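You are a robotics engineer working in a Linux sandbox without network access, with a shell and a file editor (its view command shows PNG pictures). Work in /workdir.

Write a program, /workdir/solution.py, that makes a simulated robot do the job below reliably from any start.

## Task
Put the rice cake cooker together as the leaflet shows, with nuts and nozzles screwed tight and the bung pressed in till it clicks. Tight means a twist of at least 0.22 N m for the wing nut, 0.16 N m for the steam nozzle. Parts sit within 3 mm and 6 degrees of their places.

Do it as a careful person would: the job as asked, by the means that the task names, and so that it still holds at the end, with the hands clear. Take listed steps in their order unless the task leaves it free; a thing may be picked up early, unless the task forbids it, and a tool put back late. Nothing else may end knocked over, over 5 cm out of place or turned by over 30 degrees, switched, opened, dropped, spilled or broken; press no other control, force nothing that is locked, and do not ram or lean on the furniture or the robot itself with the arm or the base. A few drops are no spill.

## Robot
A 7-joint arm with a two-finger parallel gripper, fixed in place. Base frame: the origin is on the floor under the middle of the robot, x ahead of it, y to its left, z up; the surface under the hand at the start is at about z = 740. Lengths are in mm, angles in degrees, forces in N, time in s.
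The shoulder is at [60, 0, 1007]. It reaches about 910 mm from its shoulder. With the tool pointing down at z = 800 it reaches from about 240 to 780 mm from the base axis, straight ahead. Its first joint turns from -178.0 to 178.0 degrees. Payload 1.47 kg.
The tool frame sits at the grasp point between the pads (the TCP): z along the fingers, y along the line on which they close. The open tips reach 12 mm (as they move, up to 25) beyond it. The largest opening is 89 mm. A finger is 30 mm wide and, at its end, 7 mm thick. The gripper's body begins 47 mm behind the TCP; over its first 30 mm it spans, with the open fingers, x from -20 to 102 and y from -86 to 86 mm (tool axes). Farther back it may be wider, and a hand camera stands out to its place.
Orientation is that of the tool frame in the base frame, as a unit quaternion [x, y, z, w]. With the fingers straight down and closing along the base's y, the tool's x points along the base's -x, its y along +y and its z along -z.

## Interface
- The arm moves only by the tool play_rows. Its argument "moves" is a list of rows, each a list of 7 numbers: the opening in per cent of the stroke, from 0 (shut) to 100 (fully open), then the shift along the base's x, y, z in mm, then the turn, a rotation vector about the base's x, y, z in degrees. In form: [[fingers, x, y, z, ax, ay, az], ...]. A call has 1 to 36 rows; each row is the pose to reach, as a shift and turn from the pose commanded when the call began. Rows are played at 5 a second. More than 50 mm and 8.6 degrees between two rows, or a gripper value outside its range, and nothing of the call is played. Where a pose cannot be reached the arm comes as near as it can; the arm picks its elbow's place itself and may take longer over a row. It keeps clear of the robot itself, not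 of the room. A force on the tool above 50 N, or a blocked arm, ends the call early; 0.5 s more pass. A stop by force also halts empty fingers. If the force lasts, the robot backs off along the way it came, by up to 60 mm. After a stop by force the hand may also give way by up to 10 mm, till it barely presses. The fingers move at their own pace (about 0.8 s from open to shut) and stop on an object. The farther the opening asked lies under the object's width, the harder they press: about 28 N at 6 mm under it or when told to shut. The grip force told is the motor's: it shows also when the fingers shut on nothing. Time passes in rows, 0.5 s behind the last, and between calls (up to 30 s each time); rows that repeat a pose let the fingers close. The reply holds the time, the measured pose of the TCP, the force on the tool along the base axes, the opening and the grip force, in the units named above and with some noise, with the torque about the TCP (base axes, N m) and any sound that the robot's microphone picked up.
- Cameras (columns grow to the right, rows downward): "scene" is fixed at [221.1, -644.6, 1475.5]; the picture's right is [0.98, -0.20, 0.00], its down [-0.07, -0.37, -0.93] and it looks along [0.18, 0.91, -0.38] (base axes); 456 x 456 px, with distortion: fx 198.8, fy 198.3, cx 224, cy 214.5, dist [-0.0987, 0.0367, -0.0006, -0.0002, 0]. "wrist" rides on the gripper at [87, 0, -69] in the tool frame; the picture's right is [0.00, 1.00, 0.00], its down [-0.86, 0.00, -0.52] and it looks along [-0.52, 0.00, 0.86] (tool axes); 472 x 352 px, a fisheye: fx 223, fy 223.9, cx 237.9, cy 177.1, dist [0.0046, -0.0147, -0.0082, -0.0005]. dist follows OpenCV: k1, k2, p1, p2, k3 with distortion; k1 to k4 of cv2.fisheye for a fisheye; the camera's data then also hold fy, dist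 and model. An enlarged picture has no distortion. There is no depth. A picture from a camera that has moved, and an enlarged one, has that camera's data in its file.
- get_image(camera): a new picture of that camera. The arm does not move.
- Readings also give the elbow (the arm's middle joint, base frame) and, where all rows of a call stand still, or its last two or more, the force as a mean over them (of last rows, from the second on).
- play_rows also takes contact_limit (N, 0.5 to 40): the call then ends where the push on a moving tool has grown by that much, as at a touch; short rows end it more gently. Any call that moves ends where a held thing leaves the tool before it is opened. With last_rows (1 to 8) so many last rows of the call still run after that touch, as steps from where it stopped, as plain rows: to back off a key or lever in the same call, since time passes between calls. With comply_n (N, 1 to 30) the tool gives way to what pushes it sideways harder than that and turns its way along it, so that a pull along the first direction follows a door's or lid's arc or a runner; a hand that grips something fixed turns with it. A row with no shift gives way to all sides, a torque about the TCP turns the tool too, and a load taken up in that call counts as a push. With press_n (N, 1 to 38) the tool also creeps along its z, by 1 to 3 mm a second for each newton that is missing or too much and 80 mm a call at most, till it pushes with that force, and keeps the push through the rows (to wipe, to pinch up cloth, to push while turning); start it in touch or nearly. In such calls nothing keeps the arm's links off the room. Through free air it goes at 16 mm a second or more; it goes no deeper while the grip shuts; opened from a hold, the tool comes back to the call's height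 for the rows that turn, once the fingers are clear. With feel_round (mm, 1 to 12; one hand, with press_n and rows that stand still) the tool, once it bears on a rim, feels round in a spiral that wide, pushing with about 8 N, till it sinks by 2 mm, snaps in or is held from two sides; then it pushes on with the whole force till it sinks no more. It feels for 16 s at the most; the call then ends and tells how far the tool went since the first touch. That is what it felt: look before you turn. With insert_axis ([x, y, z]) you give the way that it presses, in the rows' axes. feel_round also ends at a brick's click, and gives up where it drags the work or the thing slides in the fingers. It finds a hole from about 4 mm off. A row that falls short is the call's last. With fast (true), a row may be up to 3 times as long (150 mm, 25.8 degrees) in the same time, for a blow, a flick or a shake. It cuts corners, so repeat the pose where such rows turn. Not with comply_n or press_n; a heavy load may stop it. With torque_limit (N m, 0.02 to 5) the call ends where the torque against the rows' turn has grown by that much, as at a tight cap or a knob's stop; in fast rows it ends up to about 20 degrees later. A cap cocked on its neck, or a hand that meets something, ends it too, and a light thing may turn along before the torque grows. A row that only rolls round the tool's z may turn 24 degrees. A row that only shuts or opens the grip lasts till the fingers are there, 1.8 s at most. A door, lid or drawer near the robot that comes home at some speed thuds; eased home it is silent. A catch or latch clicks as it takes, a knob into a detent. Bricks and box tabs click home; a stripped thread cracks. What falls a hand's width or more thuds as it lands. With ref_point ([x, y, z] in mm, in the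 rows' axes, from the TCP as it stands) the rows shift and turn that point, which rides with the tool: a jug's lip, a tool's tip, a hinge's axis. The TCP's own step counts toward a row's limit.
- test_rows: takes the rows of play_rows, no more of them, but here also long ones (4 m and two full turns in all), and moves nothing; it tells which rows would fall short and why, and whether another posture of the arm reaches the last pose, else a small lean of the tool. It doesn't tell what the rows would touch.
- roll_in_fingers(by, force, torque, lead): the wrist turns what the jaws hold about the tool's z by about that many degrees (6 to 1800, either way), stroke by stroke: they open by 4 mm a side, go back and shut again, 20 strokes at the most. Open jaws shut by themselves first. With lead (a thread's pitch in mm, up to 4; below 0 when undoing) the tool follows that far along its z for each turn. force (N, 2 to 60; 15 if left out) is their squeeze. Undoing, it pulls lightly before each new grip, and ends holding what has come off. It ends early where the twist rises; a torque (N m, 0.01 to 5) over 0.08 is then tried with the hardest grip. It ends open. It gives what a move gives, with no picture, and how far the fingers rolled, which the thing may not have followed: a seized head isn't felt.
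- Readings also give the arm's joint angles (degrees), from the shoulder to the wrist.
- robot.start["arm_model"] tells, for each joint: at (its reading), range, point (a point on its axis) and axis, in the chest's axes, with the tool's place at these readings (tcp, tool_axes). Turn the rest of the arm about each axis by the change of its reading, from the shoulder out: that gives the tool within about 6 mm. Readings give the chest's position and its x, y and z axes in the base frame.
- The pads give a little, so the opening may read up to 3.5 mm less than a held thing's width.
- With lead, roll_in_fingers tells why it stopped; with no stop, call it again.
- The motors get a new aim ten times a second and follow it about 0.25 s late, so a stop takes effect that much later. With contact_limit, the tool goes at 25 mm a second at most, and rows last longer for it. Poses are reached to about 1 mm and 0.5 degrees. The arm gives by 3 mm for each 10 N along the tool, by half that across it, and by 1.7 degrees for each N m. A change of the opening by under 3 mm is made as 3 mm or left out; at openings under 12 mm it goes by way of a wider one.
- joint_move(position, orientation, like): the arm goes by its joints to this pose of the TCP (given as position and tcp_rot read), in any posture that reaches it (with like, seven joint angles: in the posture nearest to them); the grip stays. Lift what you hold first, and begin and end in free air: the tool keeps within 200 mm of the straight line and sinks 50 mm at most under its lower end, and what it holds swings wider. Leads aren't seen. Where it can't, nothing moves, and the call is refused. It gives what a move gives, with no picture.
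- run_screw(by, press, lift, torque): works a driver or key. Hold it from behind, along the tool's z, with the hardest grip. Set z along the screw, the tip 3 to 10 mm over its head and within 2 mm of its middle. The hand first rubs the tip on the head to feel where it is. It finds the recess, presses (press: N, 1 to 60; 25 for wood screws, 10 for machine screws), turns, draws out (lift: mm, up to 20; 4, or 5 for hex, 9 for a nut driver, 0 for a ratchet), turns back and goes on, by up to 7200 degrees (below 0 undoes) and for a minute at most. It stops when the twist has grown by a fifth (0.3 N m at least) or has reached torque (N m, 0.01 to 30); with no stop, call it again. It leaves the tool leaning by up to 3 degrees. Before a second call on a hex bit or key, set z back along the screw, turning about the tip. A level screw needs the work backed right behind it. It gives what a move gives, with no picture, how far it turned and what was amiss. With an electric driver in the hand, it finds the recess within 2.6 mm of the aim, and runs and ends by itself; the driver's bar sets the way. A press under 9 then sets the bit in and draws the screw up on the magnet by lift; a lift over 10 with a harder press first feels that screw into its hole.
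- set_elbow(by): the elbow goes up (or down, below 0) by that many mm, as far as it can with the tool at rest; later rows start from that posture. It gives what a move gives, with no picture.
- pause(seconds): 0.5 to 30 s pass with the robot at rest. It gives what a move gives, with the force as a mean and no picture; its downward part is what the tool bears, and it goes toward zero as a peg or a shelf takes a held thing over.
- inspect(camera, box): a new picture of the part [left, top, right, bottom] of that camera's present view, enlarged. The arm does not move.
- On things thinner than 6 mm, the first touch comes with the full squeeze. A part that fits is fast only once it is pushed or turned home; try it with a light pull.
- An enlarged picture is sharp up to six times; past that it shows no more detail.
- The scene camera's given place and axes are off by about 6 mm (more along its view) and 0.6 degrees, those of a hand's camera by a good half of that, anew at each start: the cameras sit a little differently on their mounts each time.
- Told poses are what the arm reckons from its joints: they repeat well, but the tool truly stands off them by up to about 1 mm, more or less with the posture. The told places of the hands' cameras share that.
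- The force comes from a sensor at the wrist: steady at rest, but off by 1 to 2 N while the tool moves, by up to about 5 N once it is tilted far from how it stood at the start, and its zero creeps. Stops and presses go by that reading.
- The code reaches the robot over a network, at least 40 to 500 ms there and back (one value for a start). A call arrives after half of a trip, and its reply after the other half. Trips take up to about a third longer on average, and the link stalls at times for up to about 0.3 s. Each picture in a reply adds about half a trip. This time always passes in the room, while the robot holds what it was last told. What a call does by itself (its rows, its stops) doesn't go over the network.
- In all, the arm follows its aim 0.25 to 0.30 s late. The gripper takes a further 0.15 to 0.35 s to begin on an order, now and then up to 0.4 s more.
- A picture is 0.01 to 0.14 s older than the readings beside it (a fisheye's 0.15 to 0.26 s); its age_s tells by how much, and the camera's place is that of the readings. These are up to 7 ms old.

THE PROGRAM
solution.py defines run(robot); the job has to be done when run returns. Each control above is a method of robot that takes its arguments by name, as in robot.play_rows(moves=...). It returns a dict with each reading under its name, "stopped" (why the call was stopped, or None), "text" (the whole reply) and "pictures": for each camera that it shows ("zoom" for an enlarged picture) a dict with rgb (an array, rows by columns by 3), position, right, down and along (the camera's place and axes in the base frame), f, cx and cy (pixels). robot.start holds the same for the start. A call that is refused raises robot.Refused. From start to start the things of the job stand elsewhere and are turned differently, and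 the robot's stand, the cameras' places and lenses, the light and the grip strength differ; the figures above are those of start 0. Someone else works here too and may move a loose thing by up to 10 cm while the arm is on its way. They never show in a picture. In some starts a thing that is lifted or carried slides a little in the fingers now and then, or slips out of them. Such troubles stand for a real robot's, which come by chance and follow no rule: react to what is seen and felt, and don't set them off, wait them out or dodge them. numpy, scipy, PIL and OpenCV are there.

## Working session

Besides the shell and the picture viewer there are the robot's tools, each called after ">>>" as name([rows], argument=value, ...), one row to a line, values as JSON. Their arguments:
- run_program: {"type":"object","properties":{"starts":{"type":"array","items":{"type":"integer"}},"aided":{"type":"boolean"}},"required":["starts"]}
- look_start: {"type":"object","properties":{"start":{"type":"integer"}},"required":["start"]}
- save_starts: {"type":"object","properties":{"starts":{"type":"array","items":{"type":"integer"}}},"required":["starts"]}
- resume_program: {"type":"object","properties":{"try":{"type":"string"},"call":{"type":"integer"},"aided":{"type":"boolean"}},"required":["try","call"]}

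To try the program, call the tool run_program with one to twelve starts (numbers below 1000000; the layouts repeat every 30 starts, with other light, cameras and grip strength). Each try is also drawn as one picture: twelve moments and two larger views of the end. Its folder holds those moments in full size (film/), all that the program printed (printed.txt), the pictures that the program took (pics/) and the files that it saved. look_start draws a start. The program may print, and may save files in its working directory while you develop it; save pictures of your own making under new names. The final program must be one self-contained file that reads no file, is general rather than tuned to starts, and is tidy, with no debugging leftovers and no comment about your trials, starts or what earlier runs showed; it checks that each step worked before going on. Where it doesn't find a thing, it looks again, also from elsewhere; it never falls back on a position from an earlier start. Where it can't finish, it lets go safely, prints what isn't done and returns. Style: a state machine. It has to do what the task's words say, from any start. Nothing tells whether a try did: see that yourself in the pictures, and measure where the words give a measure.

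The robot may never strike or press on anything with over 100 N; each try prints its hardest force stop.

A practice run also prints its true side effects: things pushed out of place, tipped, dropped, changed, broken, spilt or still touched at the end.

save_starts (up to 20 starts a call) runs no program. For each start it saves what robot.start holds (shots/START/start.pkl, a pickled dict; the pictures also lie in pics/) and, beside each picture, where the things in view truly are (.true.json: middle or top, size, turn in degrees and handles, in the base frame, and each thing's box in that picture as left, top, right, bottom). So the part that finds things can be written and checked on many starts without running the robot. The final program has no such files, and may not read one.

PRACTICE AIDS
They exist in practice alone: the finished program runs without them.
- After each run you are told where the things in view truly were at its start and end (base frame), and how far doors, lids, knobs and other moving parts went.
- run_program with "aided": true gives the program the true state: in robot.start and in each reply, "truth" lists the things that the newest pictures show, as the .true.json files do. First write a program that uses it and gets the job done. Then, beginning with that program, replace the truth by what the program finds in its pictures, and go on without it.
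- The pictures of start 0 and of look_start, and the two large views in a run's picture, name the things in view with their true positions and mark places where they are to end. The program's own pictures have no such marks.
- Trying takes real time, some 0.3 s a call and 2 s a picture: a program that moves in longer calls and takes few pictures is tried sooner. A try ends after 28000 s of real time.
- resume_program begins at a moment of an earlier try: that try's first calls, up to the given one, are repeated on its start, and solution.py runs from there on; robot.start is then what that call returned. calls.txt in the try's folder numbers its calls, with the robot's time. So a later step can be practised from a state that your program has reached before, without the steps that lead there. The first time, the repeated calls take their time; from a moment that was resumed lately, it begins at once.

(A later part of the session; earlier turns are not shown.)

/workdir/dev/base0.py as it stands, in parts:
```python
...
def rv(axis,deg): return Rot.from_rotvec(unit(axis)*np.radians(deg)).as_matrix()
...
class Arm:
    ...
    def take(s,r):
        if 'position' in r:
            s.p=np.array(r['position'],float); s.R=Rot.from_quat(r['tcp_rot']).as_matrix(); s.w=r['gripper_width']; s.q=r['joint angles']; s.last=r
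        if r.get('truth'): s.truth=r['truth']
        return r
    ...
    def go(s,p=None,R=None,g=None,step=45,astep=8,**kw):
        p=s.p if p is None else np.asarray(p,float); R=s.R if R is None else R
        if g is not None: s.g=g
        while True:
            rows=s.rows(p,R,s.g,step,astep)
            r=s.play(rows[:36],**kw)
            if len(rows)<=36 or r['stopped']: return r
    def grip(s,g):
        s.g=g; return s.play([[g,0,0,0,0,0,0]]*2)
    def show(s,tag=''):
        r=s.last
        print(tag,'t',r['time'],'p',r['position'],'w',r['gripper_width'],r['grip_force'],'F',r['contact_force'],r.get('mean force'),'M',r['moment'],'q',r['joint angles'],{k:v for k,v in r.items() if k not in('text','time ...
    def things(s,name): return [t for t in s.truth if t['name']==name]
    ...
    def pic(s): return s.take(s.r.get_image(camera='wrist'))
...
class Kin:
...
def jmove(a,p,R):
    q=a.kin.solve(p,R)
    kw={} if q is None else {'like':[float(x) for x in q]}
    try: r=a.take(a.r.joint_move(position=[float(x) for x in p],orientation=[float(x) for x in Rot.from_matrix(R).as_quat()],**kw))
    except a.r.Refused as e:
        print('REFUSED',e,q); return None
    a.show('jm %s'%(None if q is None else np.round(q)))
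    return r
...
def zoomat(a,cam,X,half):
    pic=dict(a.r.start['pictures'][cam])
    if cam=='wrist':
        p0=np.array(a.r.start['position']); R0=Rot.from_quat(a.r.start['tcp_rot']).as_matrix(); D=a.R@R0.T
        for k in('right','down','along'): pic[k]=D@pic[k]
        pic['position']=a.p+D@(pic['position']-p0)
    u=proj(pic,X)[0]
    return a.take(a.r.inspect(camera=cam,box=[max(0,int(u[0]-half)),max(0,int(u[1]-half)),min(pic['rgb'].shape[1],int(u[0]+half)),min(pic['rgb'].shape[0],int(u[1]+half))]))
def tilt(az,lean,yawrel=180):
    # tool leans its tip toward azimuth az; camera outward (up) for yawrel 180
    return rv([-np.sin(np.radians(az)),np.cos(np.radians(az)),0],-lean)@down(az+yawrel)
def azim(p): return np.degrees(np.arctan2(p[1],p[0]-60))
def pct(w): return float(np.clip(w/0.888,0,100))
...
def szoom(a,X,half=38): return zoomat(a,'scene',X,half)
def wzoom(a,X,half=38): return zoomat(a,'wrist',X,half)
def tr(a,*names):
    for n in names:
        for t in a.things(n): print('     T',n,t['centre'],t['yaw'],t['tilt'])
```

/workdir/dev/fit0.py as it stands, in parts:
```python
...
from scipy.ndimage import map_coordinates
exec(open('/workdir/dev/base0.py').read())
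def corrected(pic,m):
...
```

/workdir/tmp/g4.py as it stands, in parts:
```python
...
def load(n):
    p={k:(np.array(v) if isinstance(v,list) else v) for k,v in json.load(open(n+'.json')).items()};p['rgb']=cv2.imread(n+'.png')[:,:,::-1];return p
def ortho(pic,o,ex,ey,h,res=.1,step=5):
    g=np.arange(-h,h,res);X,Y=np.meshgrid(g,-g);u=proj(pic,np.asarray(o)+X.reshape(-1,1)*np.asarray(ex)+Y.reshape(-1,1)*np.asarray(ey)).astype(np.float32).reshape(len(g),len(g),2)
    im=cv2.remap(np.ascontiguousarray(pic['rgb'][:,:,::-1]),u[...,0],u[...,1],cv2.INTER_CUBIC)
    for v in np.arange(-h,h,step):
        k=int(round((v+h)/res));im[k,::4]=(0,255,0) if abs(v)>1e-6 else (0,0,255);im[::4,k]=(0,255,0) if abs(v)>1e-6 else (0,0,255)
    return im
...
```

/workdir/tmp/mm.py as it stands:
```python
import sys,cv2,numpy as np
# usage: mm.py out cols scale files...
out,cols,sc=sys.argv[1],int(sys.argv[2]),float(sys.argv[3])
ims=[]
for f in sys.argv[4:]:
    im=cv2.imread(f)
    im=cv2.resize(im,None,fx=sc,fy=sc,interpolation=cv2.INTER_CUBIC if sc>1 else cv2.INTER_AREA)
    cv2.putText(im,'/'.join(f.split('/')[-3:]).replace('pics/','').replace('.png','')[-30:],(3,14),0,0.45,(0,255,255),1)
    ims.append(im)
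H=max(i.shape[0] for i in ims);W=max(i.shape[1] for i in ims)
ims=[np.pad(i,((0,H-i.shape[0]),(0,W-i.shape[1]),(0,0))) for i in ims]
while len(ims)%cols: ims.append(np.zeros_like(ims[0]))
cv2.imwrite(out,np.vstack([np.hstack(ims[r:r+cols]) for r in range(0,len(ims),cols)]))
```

>>> run_program(starts=[0], aided=true)

```text
start 0: the program ran to its end; ended at 91 s after 60 calls; force stops 0; side effects: none; picture: runs/006_start0/film.png
truly, at the start (base frame, mm): cooker drum middle [530.0, 440.0, 800.0], turned -41.0 degrees; splash plate middle [775.0, 261.0, 786.0], turned 54.0 degrees; sealing ring middle [655.0, 77.0, 744.0], turned 140.0 degrees; cooker lid middle [397.0, 722.0, 755.0], turned -58.0 degrees; bamboo tube middle [135.0, 515.0, 795.0], turned -98.0 degrees; bamboo tube middle [260.0, 526.0, 795.0], turned -170.0 degrees; bamboo tube middle [98.0, 600.0, 795.0], turned -29.0 degrees; wing nut middle [292.0, 427.0, 748.0], turned -16.0 degrees; wing nut middle [570.0, 175.0, 748.0], turned 125.0 degrees; steam nozzle middle [453.0, 283.0, 751.0], turned -125.0 degrees; steam nozzle middle [390.0, 335.0, 751.0], turned 158.0 degrees; steam nozzle middle [339.0, 382.0, 751.0], turned -58.0 degrees; filler bung middle [605.0, 265.0, 755.0], turned 169.0 degrees
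truly, at the end (base frame, mm): cooker drum middle [530.0, 440.0, 800.0], turned -41.0 degrees; splash plate middle [533.0, 438.0, 791.0], turned 76.0 degrees; sealing ring middle [533.0, 438.0, 844.0], turned -89.0 degrees; cooker lid middle [397.0, 722.0, 755.0], turned -58.0 degrees; bamboo tube middle [135.0, 515.0, 795.0], turned -98.0 degrees; bamboo tube middle [260.0, 526.0, 795.0], turned -170.0 degrees; wing nut middle [292.0, 427.0, 748.0], turned -16.0 degrees; wing nut middle [570.0, 175.0, 748.0], turned 125.0 degrees; steam nozzle middle [453.0, 283.0, 751.0], turned -125.0 degrees; steam nozzle middle [390.0, 335.0, 751.0], turned 158.0 degrees; steam nozzle middle [339.0, 382.0, 751.0], turned -58.0 degrees; filler bung middle [605.0, 265.0, 755.0], turned 169.0 degrees; cooker leaflet middle [915.0, 468.0, 873.0], turned -44.0 degrees
-0.01, 0.01] q [19.8, 62.8, 1.2, 24.3, -1.0, 78.0, -0.1] {'out of reach, approached as far as the arm can': 'row 4 (row 4: the arm is stretched; short by 31.0 mm and 0.0 degrees)'}
jm [43. 22.  0. 87. -0. 56.  0.] t 52.4 p [531.7, 439.1, 1000.2] w 19.5 27.7 F [-0.2, 0.0, -1.7] None M [0.0, -0.04, 0.0] q [43.2, 21.8, -0.4, 87.6, 0.2, 55.4, 0.2] {}
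 t 57.1 p [532.1, 439.2, 858.9] w 19.5 28.4 F [-0.3, -0.1, -1.3] None M [-0.01, -0.04, 0.0] q [42.6, 30.1, 0.3, 99.1, -0.2, 35.6, 0.4] {}
   stopped: stopped in row 1: the force on the tool changed by as much as was asked; the commanded pose now lies on the row's line, as far along as the tool got
down t 59.1 p [532.2, 438.2, 843.9] w 19.5 27.6 F [-0.1, 0.3, 0.2] None M [-0.06, -0.05, 0.0] q [42.5, 31.4, 0.4, 100.0, -0.3, 33.4, 0.5] {'stopped in row 1': "the force on the tool changed by as much as was asked; the commanded pose now lies on the row's line, as far along as the tool got"}
     T splash plate [533.0, 438.0, 791.0] 76.0 0
     T cooker drum [530.0, 440.0, 800.0] -41.0 0
jm [  7.  14.   1. 111.  -0.  55. -90.] t 65.9 p [578.2, 67.0, 900.1] w 50.1 0.1 F [-0.1, 0.1, 0.3] None M [-0.02, -0.02, 0.0] q [7.7, 13.8, -0.5, 111.1, 0.4, 55.0, -90.3] {}
ring grip t 72.0 p [578.1, 67.4, 766.7] w 15.3 28.4 F [-0.3, 0.1, 0.3] [-0.09, 0.23, 0.33] M [0.03, -0.04, 0.03] q [7.2, 27.3, 0.2, 116.4, 0.1, 36.2, -90.2] {}
ring lift t 74.4 p [577.9, 66.8, 918.8] w 15.3 27.3 F [-0.1, 0.0, -0.4] None M [-0.01, 0.03, -0.01] q [6.4, 12.6, 1.0, 109.5, -0.1, 58.0, -90.0] {}
     T sealing ring [655.0, 76.0, 896.0] 140.0 0
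[ 38.51547472  41.41614387  -3.71208689  68.79354414   2.6175984
  69.86409064 165.96939828]
jm [ 38.  41.  -4.  66.   3.  73. 166.] t 81.6 p [590.8, 387.7, 919.2] w 15.3 27.9 F [-0.1, 0.1, -0.3] None M [-0.04, -0.05, 0.0] q [39.4, 40.8, -5.1, 66.8, 3.2, 72.5, 165.4] {}
     T sealing ring [533.0, 439.0, 857.0] -89.0 0
   stopped: stopped in row 1: the force on the tool changed by as much as was asked; the commanded pose now lies on the row's line, as far along as the tool got
ring down t 85.8 p [591.5, 387.9, 869.0] w 15.3 27.8 F [0.1, 0.1, 0.7] None M [-0.05, -0.04, 0.0] q [39.5, 43.0, -5.2, 71.4, 3.9, 65.8, 165.4] {'stopped in row 1': "the force on the tool changed by as much as was asked; the commanded pose now lies on the row's line, as far along as the tool got"}
     T sealing ring [534.0, 438.0, 846.0] -89.0 0
     T sealing ring [533.0, 438.0, 844.0] -89.0 0
     T cooker drum [530.0, 440.0, 800.0] -41.0 0
```

```bash
cd /workdir; grep -E "^(touch|grip|lift)" runs/006_start0/printed.txt | cut -c1-170; python3 tmp/mm.py tmp/a.png 4 1 $(ls runs/006_start0/pics/*.png | sed -n 3,18p)
```

```text
touch 88 t 8.8 p [519.2, 200.0, 752.0] w 88.8 0.5 F [0.0, -0.5, 1.1] None M [0.05, 0.0, 0.0] q [23.4, 26.2, 0.1, 121.3, -0.1, 32.6, 3.5] {'stopped in row 1': "the force o
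touch 60 t 14.7 p [520.4, 200.2, 760.9] w 60.0 0.7 F [-0.4, -0.6, 1.0] None M [0.05, 0.01, 0.02] q [23.3, 25.2, 0.3, 121.0, -0.2, 33.9, 3.5] {'stopped in row 1': "the for
touch 40 t 20.3 p [520.3, 199.9, 764.0] w 39.9 0.0 F [-0.5, -0.2, 0.9] None M [0.0, 0.01, 0.01] q [23.1, 24.8, 0.4, 121.1, -0.3, 34.3, 3.6] {'stopped in row 1': "the forc
touch 26 t 25.9 p [519.6, 200.2, 765.0] w 26.1 0.0 F [-0.4, -0.4, 1.1] None M [0.04, 0.01, 0.01] q [23.0, 24.6, 0.5, 121.2, -0.4, 34.4, 3.7] {'stopped in row 1': "the for
touch 17 t 31.5 p [520.1, 200.0, 765.0] w 16.8 0.1 F [-0.8, -0.2, 1.3] None M [0.01, -0.03, 0.01] q [22.8, 24.6, 0.7, 121.2, -0.5, 34.4, 3.7] {'stopped in row 1': "the fo
touch 0 t 37.1 p [520.4, 200.3, 764.0] w 0.0 22.5 F [-0.2, -0.2, 0.8] None M [0.01, 0.01, 0.01] q [22.7, 24.7, 0.8, 121.1, -0.6, 34.3, 3.8] {'stopped in row 1': "the forc
grip t 45.8 p [774.5, 262.5, 838.7] w 19.5 28.1 F [0.1, 0.4, 0.1] [-0.11, 0.16, 0.01] M [-0.13, -0.08, 0.02] q [19.6, 58.8, 1.1, 53.1, -1.0, 53.2, 0.2] {}
lift t 48.0 p [773.6, 260.9, 970.2] w 19.5 28.3 F [0.0, -0.2, -1.1] None M [0.01, -0.01, 0.01] q [19.8, 62.8, 1.2, 24.3, -1.0, 78.0, -0.1] {'out of reach, approached as f
```

View /workdir/tmp/a.png

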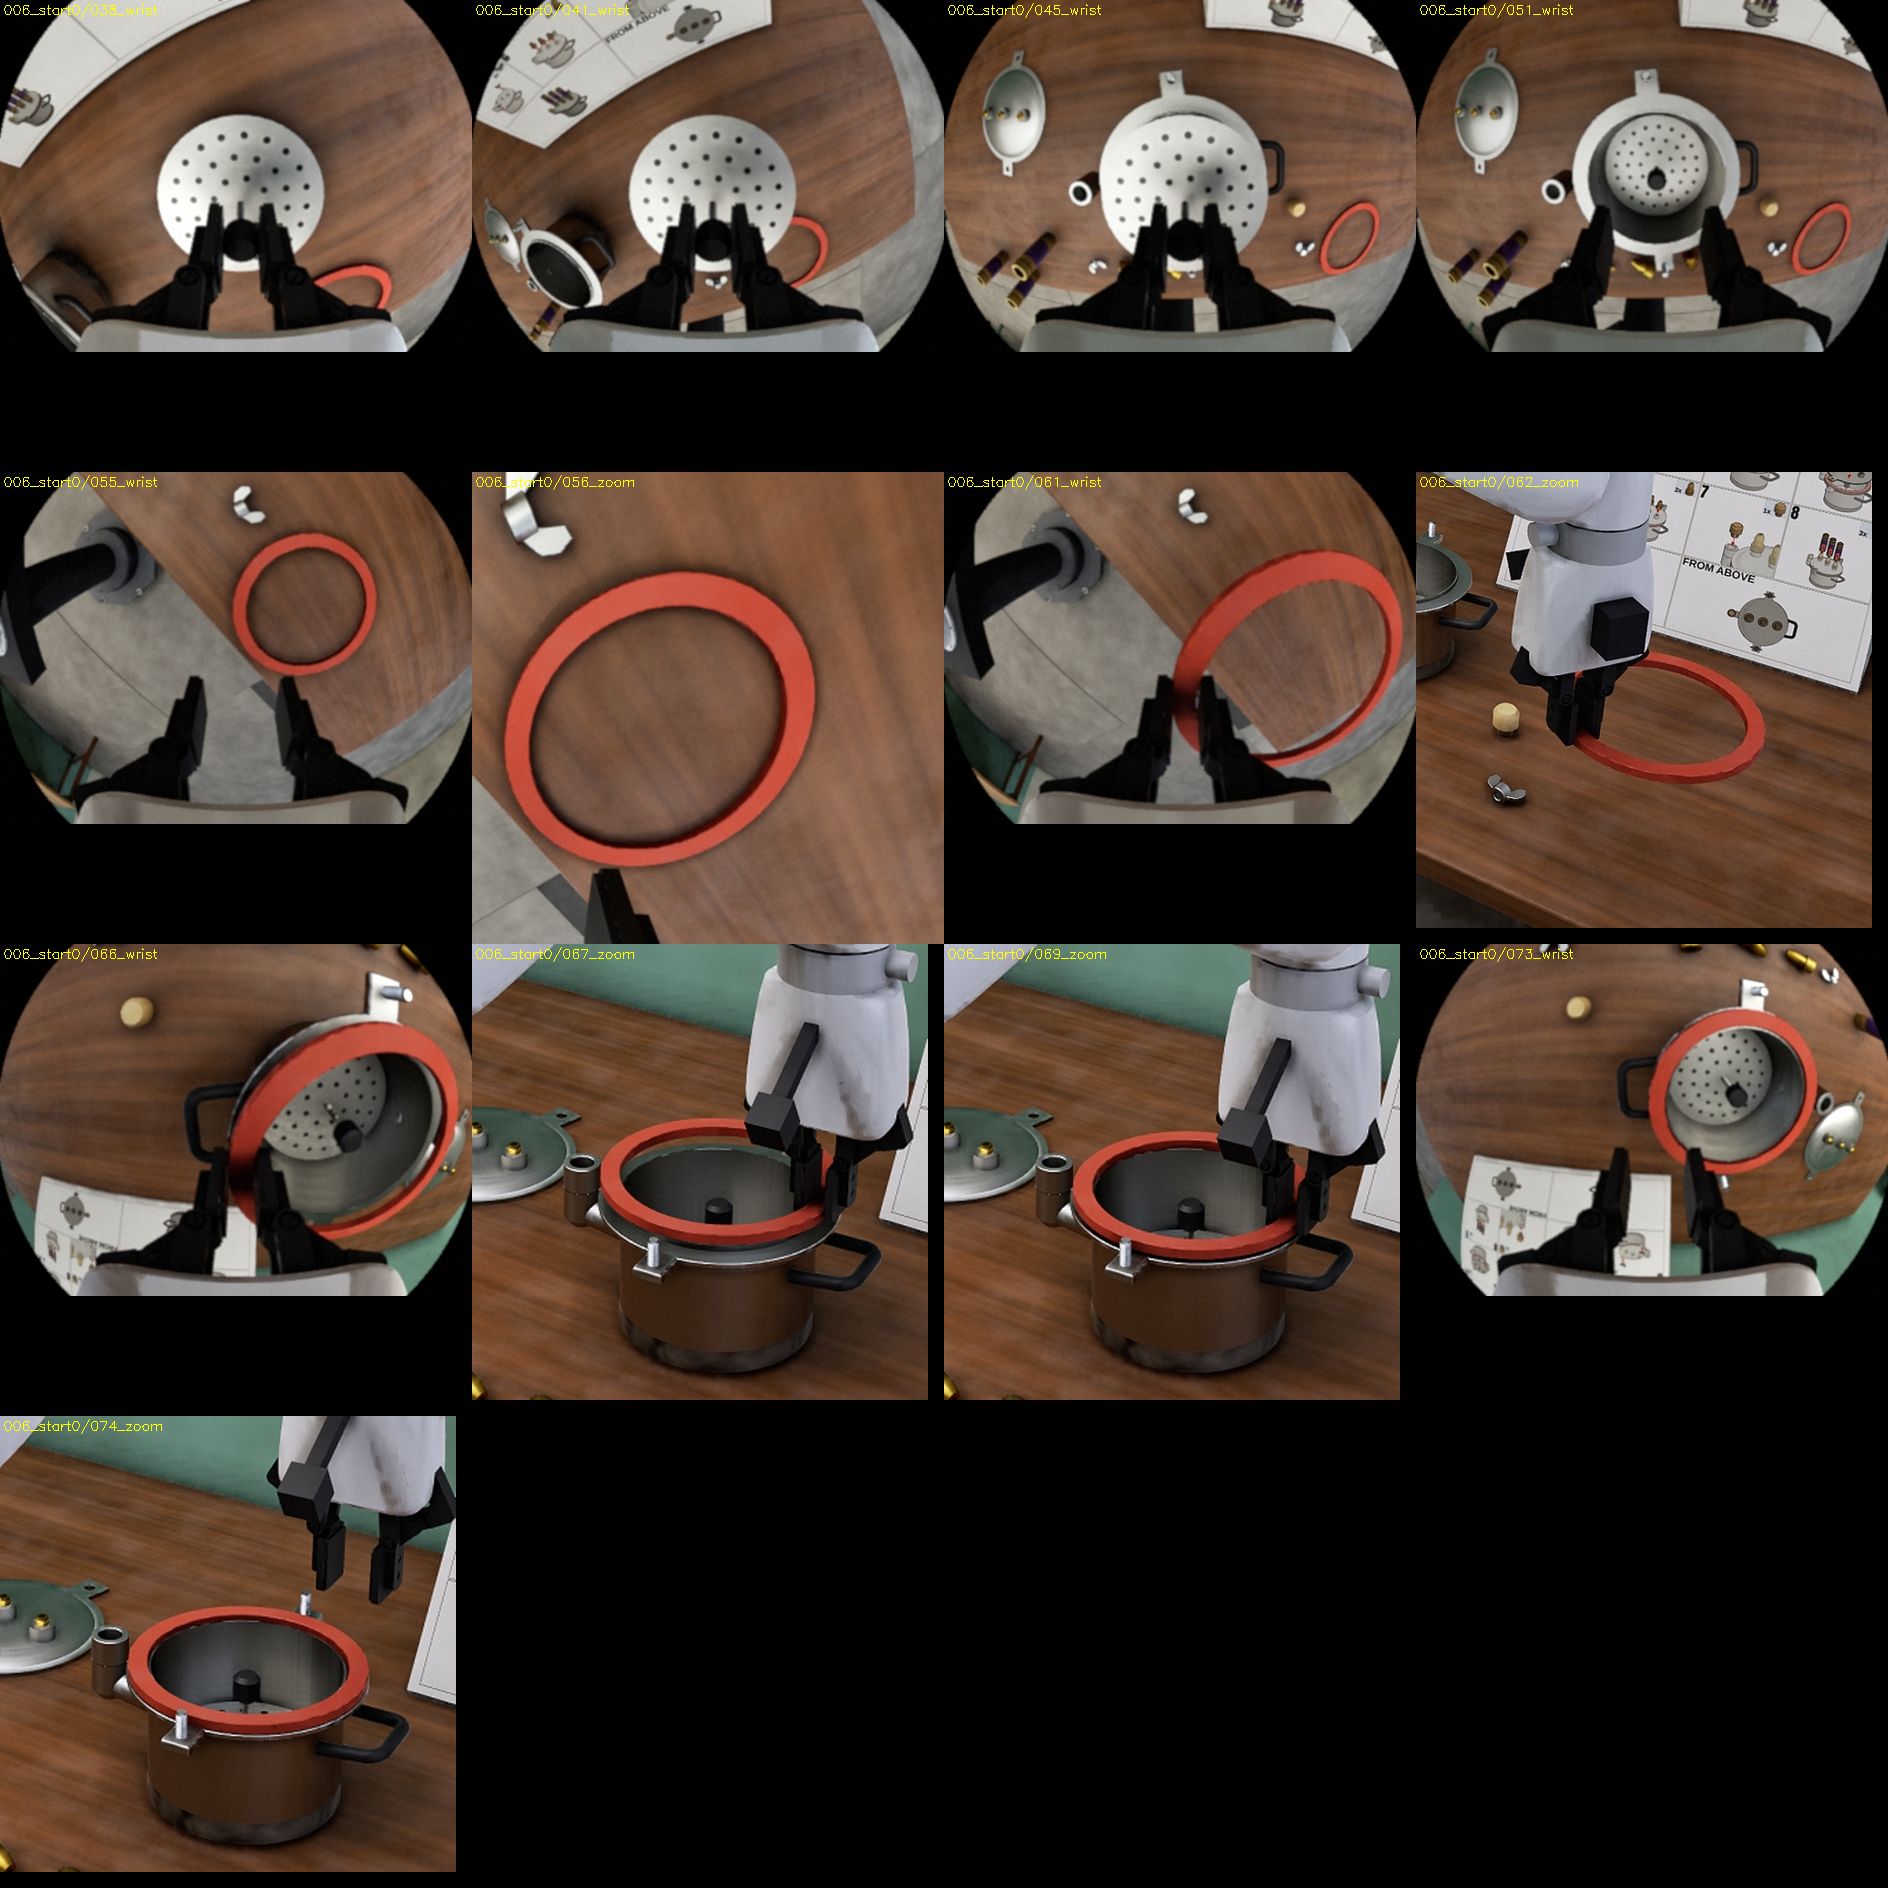

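```bash
cd /workdir
cat > dev/e4.py <<'E'
def run(robot):
    a=Arm(robot); a.kin=Kin(pickle.loads(START)); a.g=30
    D=np.array([532.45,438.67,0]); Da=-41.14; L=np.array([396.75,722.4,0]); La=-57.95
    az=azim(L); R=tilt(az,32); a.grip(pct(40))
    jmove(a,L+[0,0,880],R); a.go(L+[0,0,800]); a.go(); a.go(L+[0,0,775],contact_limit=3); a.show('dome'); a.pic()
    z=a.p[2]; a.go(L+[0,0,z+1.0]); a.grip(0); a.show('grip'); szoom(a,L+[0,0,770],20)
    a.go(L+[0,0,z+60],step=20); robot.pause(seconds=1); a.show('lift'); a.pic(); tr(a,'cooker lid')
    R2=rv([0,0,1],Da-La)@R
    a.go(L*.9+[0,0,z+150],step=25); a.go(D+[0,0,z+150],R2,step=25,astep=4); a.go(D+[0,0,z+124],R2);  a.go(D+[0,0,z+124],R2); a.show('over'); a.pic(); tr(a,'cooker lid'); szoom(a,D+[0,0,850],25)
    for s in (-1,1): wzoom(a,D+rv([0,0,1],Da)@[0,100*s,860])
    a.go(D+[0,0,z+100],R2,contact_limit=4); a.show('down'); a.pic(); tr(a,'cooker lid','cooker drum'); szoom(a,D+[0,0,850],25)
E
python3 - <<'E'
import pickle
d=pickle.load(open('/workdir/shots/0/start.pkl','rb'))
s={k:d[k] for k in('arm_model','chest position','position','tcp_rot')}
s['pictures']={c:{k:(v.tolist() if hasattr(v,'tolist') else v) for k,v in p.items() if k!='rgb'} for c,p in d['pictures'].items()}
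b=open('/workdir/dev/base0.py').read()
b=b.replace("pic=dict(a.r.start['pictures'][cam])","pic={k:np.array(v) if isinstance(v,list) else v for k,v in S0['pictures'][cam].items()}; pic['rgb']=np.zeros((352,472) if cam=='wrist' else (456,456))").replace("a.r.start['position']","S0['position']").replace("a.r.start['tcp_rot']","S0['tcp_rot']")
b+="S0="+repr(s)+"\n"
open('/workdir/dev/base0.py','w').write(b)
E
sed -i 's/pickle.loads(START)/S0/' dev/e4.py; cat dev/base0.py dev/e4.py > solution.py
```

```text
(no output)
```

>>> resume_program(try="006_start0", call=60, aided=true)

```text
start 0: the program ran to its end; ended at 123 s after 23 calls; force stops 0; side effects: bumbong lid is still touched; picture: runs/007_start0/film.png
truly, at the start (base frame, mm): cooker drum middle [530.0, 440.0, 800.0], turned -41.0 degrees; splash plate middle [775.0, 261.0, 786.0], turned 54.0 degrees; sealing ring middle [655.0, 77.0, 744.0], turned 140.0 degrees; cooker lid middle [397.0, 722.0, 755.0], turned -58.0 degrees; bamboo tube middle [135.0, 515.0, 795.0], turned -98.0 degrees; bamboo tube middle [260.0, 526.0, 795.0], turned -170.0 degrees; bamboo tube middle [98.0, 600.0, 795.0], turned -29.0 degrees; wing nut middle [292.0, 427.0, 748.0], turned -16.0 degrees; wing nut middle [570.0, 175.0, 748.0], turned 125.0 degrees; steam nozzle middle [453.0, 283.0, 751.0], turned -125.0 degrees; steam nozzle middle [390.0, 335.0, 751.0], turned 158.0 degrees; steam nozzle middle [339.0, 382.0, 751.0], turned -58.0 degrees; filler bung middle [605.0, 265.0, 755.0], turned 169.0 degrees
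truly, at the end (base frame, mm): cooker drum middle [530.0, 440.0, 800.0], turned -41.0 degrees; sealing ring middle [533.0, 438.0, 844.0], turned -89.0 degrees; cooker lid middle [533.0, 438.0, 863.0], turned -42.0 degrees; bamboo tube middle [135.0, 515.0, 795.0], turned -98.0 degrees; bamboo tube middle [260.0, 526.0, 795.0], turned -170.0 degrees; bamboo tube middle [98.0, 600.0, 795.0], turned -29.0 degrees; wing nut middle [292.0, 427.0, 748.0], turned -16.0 degrees; steam nozzle middle [453.0, 283.0, 751.0], turned -125.0 degrees; steam nozzle middle [390.0, 335.0, 751.0], turned 158.0 degrees; steam nozzle middle [339.0, 382.0, 751.0], turned -58.0 degrees; cooker leaflet middle [915.0, 468.0, 873.0], turned -44.0 degrees
jm [65. 52. -0. 66. -0. 29.  0.] t 96.8 p [396.8, 722.5, 880.0] w 40.5 0.0 F [-0.4, 0.1, -0.2] None M [0.0, -0.06, -0.02] q [64.2, 52.4, 1.2, 66.1, -1.4, 29.7, 0.6] {}
   stopped: stopped in row 1: the force on the tool changed by as much as was asked; the commanded pose now lies on the row's line, as far along as the tool got
dome t 101.5 p [396.9, 722.1, 779.0] w 40.5 0.3 F [-0.5, -0.2, 0.4] None M [-0.01, -0.08, -0.03] q [64.1, 62.3, 1.2, 65.4, -1.9, 20.4, 1.0] {'stopped in row 1': "the force on the tool changed by as much as was asked; the commanded pose now lies on the row's line, as far along as the tool got"}
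grip t 104.9 p [396.0, 722.4, 780.1] w 21.6 27.6 F [-0.9, -0.2, 0.0] [-0.56, 0.11, -0.06] M [-0.11, -0.24, -0.15] q [64.3, 62.1, 1.1, 65.6, -1.9, 20.4, 1.2] {}
lift t 107.8 p [397.2, 722.8, 839.4] w 21.6 27.9 F [-0.3, 0.2, -4.0] None M [-0.01, -0.05, -0.02] q [63.9, 56.0, 1.6, 66.5, -2.0, 25.7, 1.1] {}
     T cooker lid [398.0, 722.0, 815.0] -58.0 0
over t 117.8 p [532.1, 439.0, 902.7] w 21.6 27.9 F [-0.4, 0.3, -4.1] None M [-0.01, -0.06, -0.03] q [15.7, 26.1, 25.9, 105.8, 23.1, 28.9, -63.6] {}
     T cooker lid [533.0, 438.0, 878.0] -41.0 0
   stopped: stopped in row 1: the force on the tool changed by as much as was asked; the commanded pose now lies on the row's line, as far along as the tool got
down t 121.9 p [532.5, 439.5, 888.1] w 21.6 27.1 F [-0.9, 0.0, -3.1] None M [-0.01, -0.13, -0.04] q [16.1, 27.6, 25.6, 106.0, 22.8, 27.5, -63.2] {'stopped in row 1': "the force on the tool changed by as much as was asked; the commanded pose now lies on the row's line, as far along as the tool got"}
     T cooker lid [533.0, 438.0, 863.0] -42.0 0
     T cooker drum [530.0, 440.0, 800.0] -41.0 0
```

```bash
cd /workdir; python3 tmp/mm.py tmp/a.png 4 1 $(ls runs/007_start0/pics/*.png | tail -8); tail -3 runs/007_start0/calls.txt
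```

```text
81 121.9 s play_rows
82 122.2 s get_image
83 122.8 s inspect
```

View /workdir/tmp/a.png

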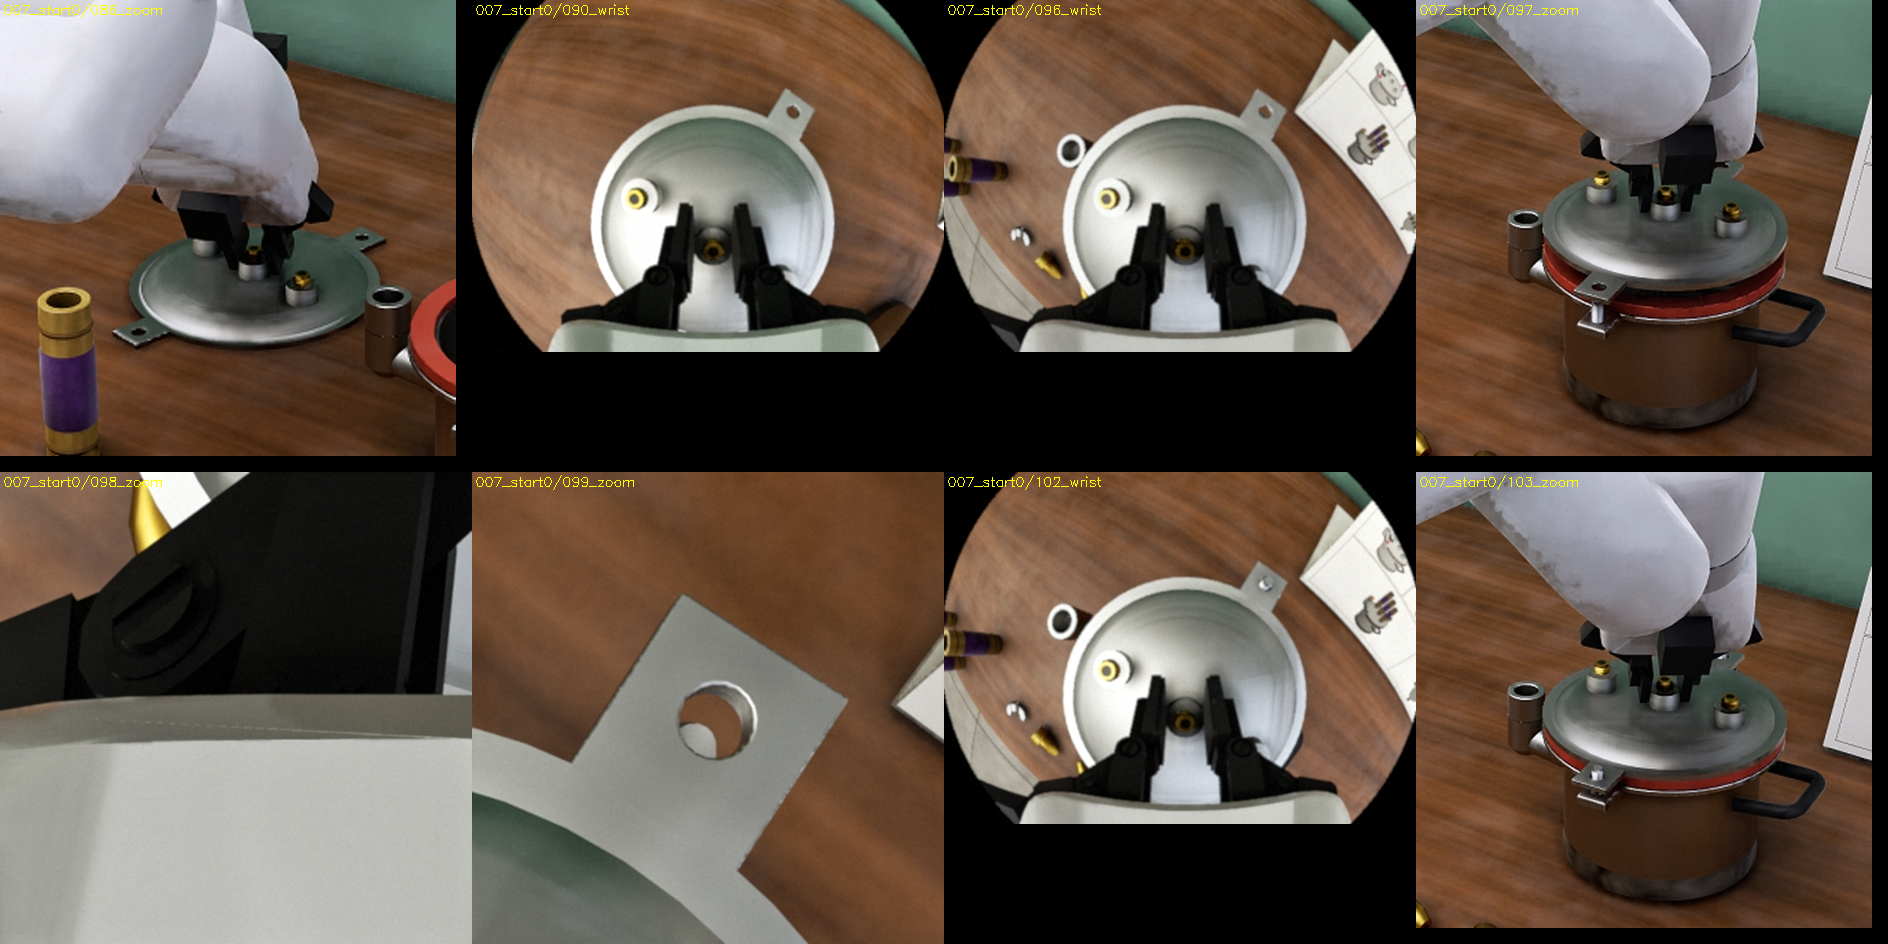

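```bash
cd /workdir; cat > tmp/g5.py <<'E'
__name__='x'
exec(open('/workdir/tmp/g4.py').read())
log=pickle.load(open('runs/005_start0/log.pkl','rb'))
G=[l for l in log if l[0]=='g']
ims=[]
for i,ax in ((0,0),(2,1),(3,1)):
    _,pic,p,R,w=G[i]
    ims.append(ortho(pic,p-R[:,2]*80,R[:,ax],-R[:,2],120,.4,20))
cv2.imwrite('tmp/a.png',np.hstack(ims))
E
python3 tmp/g5.py
```

```text
(no output)
```

View /workdir/tmp/a.png

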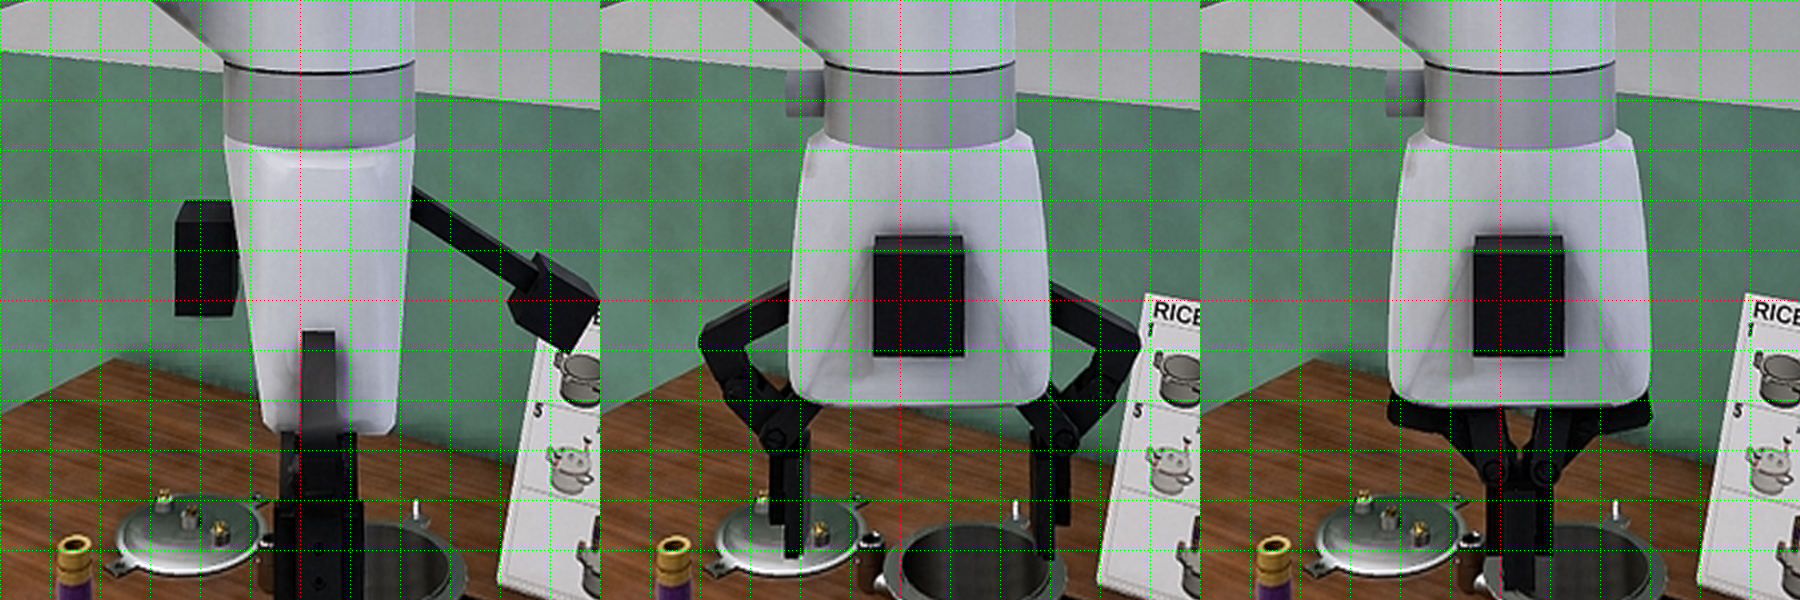

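```bash
cd /workdir
cat >> dev/base0.py <<'E'
Z=np.array([0,0,1.])
def hz(az): return np.array([np.cos(np.radians(az)),np.sin(np.radians(az)),0])
def lying_R(az,th):
    u=hz(az); c,s=np.cos(np.radians(th)),np.sin(np.radians(th))
    x=u*c-Z*s; z=-Z*c-u*s
    return np.c_[x,np.cross(z,x),z]
E
cat > dev/e5.py <<'E'
def run(robot):
    a=Arm(robot); a.kin=Kin(S0)
    D=np.array([532.45,438.67,0]); Da=-41.14
    a.grip(pct(40)); a.go(a.p+[0,0,100]); tr(a,'cooker lid')
    # nut
    az=-16-90; u=hz(az); G=np.array([291.5,427,748.5])+u*4.2
    R=lying_R(az,17); g=np.array([2.5,0,24-5.0]); p=G-R@g
    a.g=pct(56); jmove(a,p+[0,0,200],R); a.go(p+[0,0,30]); a.go(p+[0,0,8]); wzoom(a,G,45); a.go(p,contact_limit=3); a.show('at'); a.grip(0); a.show('grip'); wzoom(a,G,45)
    a.go(p+[0,0,200]); wzoom(a,a.p+a.R@g,45); tr(a,'wing nut')
    S=np.array([720,130,757.]); R2=tilt(azim(S),62); p=S-R2@g
    jmove(a,p+[0,0,120],R2); a.go(p+[0,0,15]); a.go(p-[0,0,4],contact_limit=3); a.show('set'); print(p); szoom(a,S,25); wzoom(a,S,45); tr(a,'wing nut')
    a.grip(pct(56)); wzoom(a,S,45); a.go(p+[0,0,120]); a.pic(); tr(a,'wing nut')
    # nozzle
    az=-58; u=hz(az); ax=u*np.cos(.2)-Z*np.sin(.2); B=np.array([339,382,750.])-ax*20; B[2]=752.7
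    R=lying_R(az,19); A=B+u*26; A[2]=740.5; p=A-R@[15,0,25]; g=R.T@(B-p); print('g',g)
    a.g=pct(42); jmove(a,p+[0,0,200],R); a.go(p+[0,0,30]); a.go(p+[0,0,8]); wzoom(a,B,45); a.go(p,contact_limit=3); a.show('at'); a.grip(0); a.show('grip'); wzoom(a,B,45)
    a.go(p+[0,0,200]); wzoom(a,a.p+a.R@g,45); tr(a,'steam nozzle')
    S=np.array([690,60,744.6]); R2=tilt(azim(S),62); p=S-R2@g
    jmove(a,p+[0,0,120],R2); a.go(p+[0,0,15]); a.go(p-[0,0,4],contact_limit=3); a.show('set'); print(p); szoom(a,S,25); wzoom(a,S,45); tr(a,'steam nozzle')
    a.grip(pct(42)); wzoom(a,S,45); a.go(p+[0,0,120]); a.pic(); tr(a,'steam nozzle')
E
cat dev/base0.py dev/e5.py > solution.py
```

```text
(no output)
```

>>> resume_program(try="007_start0", call=83, aided=true)

```text
start 0: the program ran to its end; ended at 180 s after 38 calls; force stops 0; side effects: none; picture: runs/008_start0/film.png
truly, at the start (base frame, mm): cooker drum middle [530.0, 440.0, 800.0], turned -41.0 degrees; splash plate middle [775.0, 261.0, 786.0], turned 54.0 degrees; sealing ring middle [655.0, 77.0, 744.0], turned 140.0 degrees; cooker lid middle [397.0, 722.0, 755.0], turned -58.0 degrees; bamboo tube middle [135.0, 515.0, 795.0], turned -98.0 degrees; bamboo tube middle [260.0, 526.0, 795.0], turned -170.0 degrees; bamboo tube middle [98.0, 600.0, 795.0], turned -29.0 degrees; wing nut middle [292.0, 427.0, 748.0], turned -16.0 degrees; wing nut middle [570.0, 175.0, 748.0], turned 125.0 degrees; steam nozzle middle [453.0, 283.0, 751.0], turned -125.0 degrees; steam nozzle middle [390.0, 335.0, 751.0], turned 158.0 degrees; steam nozzle middle [339.0, 382.0, 751.0], turned -58.0 degrees; filler bung middle [605.0, 265.0, 755.0], turned 169.0 degrees
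truly, at the end (base frame, mm): cooker drum middle [530.0, 440.0, 800.0], turned -41.0 degrees; sealing ring middle [533.0, 438.0, 844.0], turned -89.0 degrees; cooker lid middle [533.0, 438.0, 863.0], turned -42.0 degrees; bamboo tube middle [260.0, 526.0, 795.0], turned -170.0 degrees; bamboo tube middle [98.0, 600.0, 795.0], turned -29.0 degrees; wing nut middle [718.0, 128.0, 751.0], turned 102.0 degrees; wing nut middle [570.0, 175.0, 748.0], turned 125.0 degrees; steam nozzle middle [453.0, 283.0, 751.0], turned -125.0 degrees; steam nozzle middle [671.0, 53.0, 751.0], turned -124.0 degrees; filler bung middle [605.0, 265.0, 755.0], turned 169.0 degrees
 [-0.21, -0.31, 1.86] M [-0.04, -0.01, 0.0] q [56.6, 17.2, 6.0, 140.7, 17.9, 5.6, 150.4] {}
     T wing nut [292.0, 427.0, 948.0] -15.0 90
     T wing nut [570.0, 175.0, 748.0] 125.0 90
jm [ 11.  33.  -0. 126.   0. -41.   0.] t 147.1 p [702.5, 126.9, 884.4] w 39.9 27.8 F [-0.2, 0.3, -0.2] None M [-0.05, -0.01, -0.03] q [11.5, 33.2, -0.4, 125.4, -0.4, -40.7, 0.4] {}
   stopped: stopped in row 1: the force on the tool changed by as much as was asked; the commanded pose now lies on the row's line, as far along as the tool got
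set t 150.6 p [702.2, 126.4, 764.5] w 39.9 28.0 F [-0.8, 0.3, 0.6] None M [-0.03, -0.07, -0.02] q [11.3, 53.8, -0.3, 116.6, -0.2, -52.4, 0.3] {'stopped in row 1': "the force on the tool changed by as much as was asked; the commanded pose now lies on the row's line, as far along as the tool got"}
[702.38869935 126.53110745 763.71259071]
     T wing nut [720.0, 129.0, 753.0] 101.0 11
     T wing nut [570.0, 175.0, 748.0] 125.0 90
     T wing nut [718.0, 128.0, 751.0] 102.0 0
g [-1.35554144e+01  4.97760737e-16  2.19294454e+01]
jm [ 48.  -3.  -2. 122.  22.  58.  93.] t 159.1 p [338.2, 382.7, 970.4] w 56.4 0.0 F [-0.7, 0.2, -0.1] None M [0.0, -0.07, -0.03] q [41.8, -3.0, 4.6, 122.4, 22.1, 57.5, 92.9] {}
at t 163.8 p [338.8, 381.9, 768.7] w 42.3 0.0 F [0.0, 0.2, 0.0] None M [-0.01, 0.01, 0.01] q [41.1, 19.2, 8.5, 131.4, 34.6, 28.1, 76.6] {}
grip t 165.7 p [339.1, 381.5, 769.0] w 26.1 28.4 F [-0.1, 0.2, 0.0] [-0.2, 0.26, -0.13] M [-0.01, -0.01, 0.0] q [41.0, 19.1, 8.5, 131.5, 34.6, 28.1, 76.5] {}
     T steam nozzle [453.0, 283.0, 751.0] -125.0 102
     T steam nozzle [339.0, 381.0, 952.0] -51.0 102
REFUSED it found no way there; nothing moved [ 5.44865632e+00  2.89121679e+01  1.20711153e-02  1.33299297e+02
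  4.46255444e-02 -4.42072834e+01 -2.72350869e-02]
   stopped: stopped in row 1: the force on the tool changed by as much as was asked; the commanded pose now lies on the row's line, as far along as the tool got
set t 174.1 p [677.0, 58.8, 768.6] w 26.1 27.9 F [-0.1, 0.1, -0.7] None M [0.0, 0.0, 0.0] q [7.2, 51.5, -10.9, 73.6, 26.6, 68.3, 44.8] {'stopped in row 1': "the force on the tool changed by as much as was asked; the commanded pose now lies on the row's line, as far along as the tool got"}
[677.05988345  58.76760795 766.86397156]
     T steam nozzle [453.0, 283.0, 751.0] -125.0 102
     T steam nozzle [677.0, 58.0, 751.0] -36.0 102
     T steam nozzle [453.0, 283.0, 751.0] -125.0 102
     T steam nozzle [671.0, 53.0, 751.0] -124.0 102
```

```bash
cd /workdir; head -5 runs/008_start0/printed.txt | cut -c1-250; python3 tmp/mm.py tmp/a.png 4 0.9 $(ls runs/008_start0/pics/*.png | tail -14 | head -12); cat runs/008_start0/calls.txt | tail -22 | tr '\n' ';'
```

```text
     T cooker lid [533.0, 438.0, 863.0] -42.0 0
jm [ 61.  -9.  -1. 132.   6.  41. 162.] t 131.5 p [289.4, 420.3, 967.3] w 39.9 0.1 F [-0.2, 0.3, 0.0] None M [-0.04, -0.02, -0.01] q [55.3, -8.9, 4.6, 132.0, 7.5, 40.5, 160.9] {}
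at t 136.1 p [289.2, 419.8, 766.5] w 56.1 0.0 F [-0.1, 0.4, 0.3] None M [-0.06, -0.02, 0.0] q [56.6, 17.4, 6.0, 140.6, 17.9, 5.7, 150.4] {}
grip t 138.6 p [289.6, 419.6, 767.5] w 39.9 27.3 F [-0.2, -0.3, 2.6] [-0.21, -0.31, 1.86] M [-0.04, -0.01, 0.0] q [56.6, 17.2, 6.0, 140.7, 17.9, 5.6, 150.4] {}
     T wing nut [292.0, 427.0, 948.0] -15.0 90
99 151.5 s inspect;100 153.5 s play_rows;101 153.8 s inspect;102 155.5 s play_rows;103 155.9 s get_image;104 159.1 s joint_move;105 160.9 s play_rows;106 162.0 s play_rows;107 162.4 s inspect;108 163.8 s play_rows;109 165.7 s play_rows;110 166.1 s inspect;111 168.2 s play_rows;112 168.5 s inspect;113 172.3 s play_rows;114 174.1 s play_rows;115 174.4 s inspect;116 174.9 s inspect;117 177.0 s play_rows;118 177.4 s inspect;119 179.0 s play_rows;120 179.4 s get_image;
```

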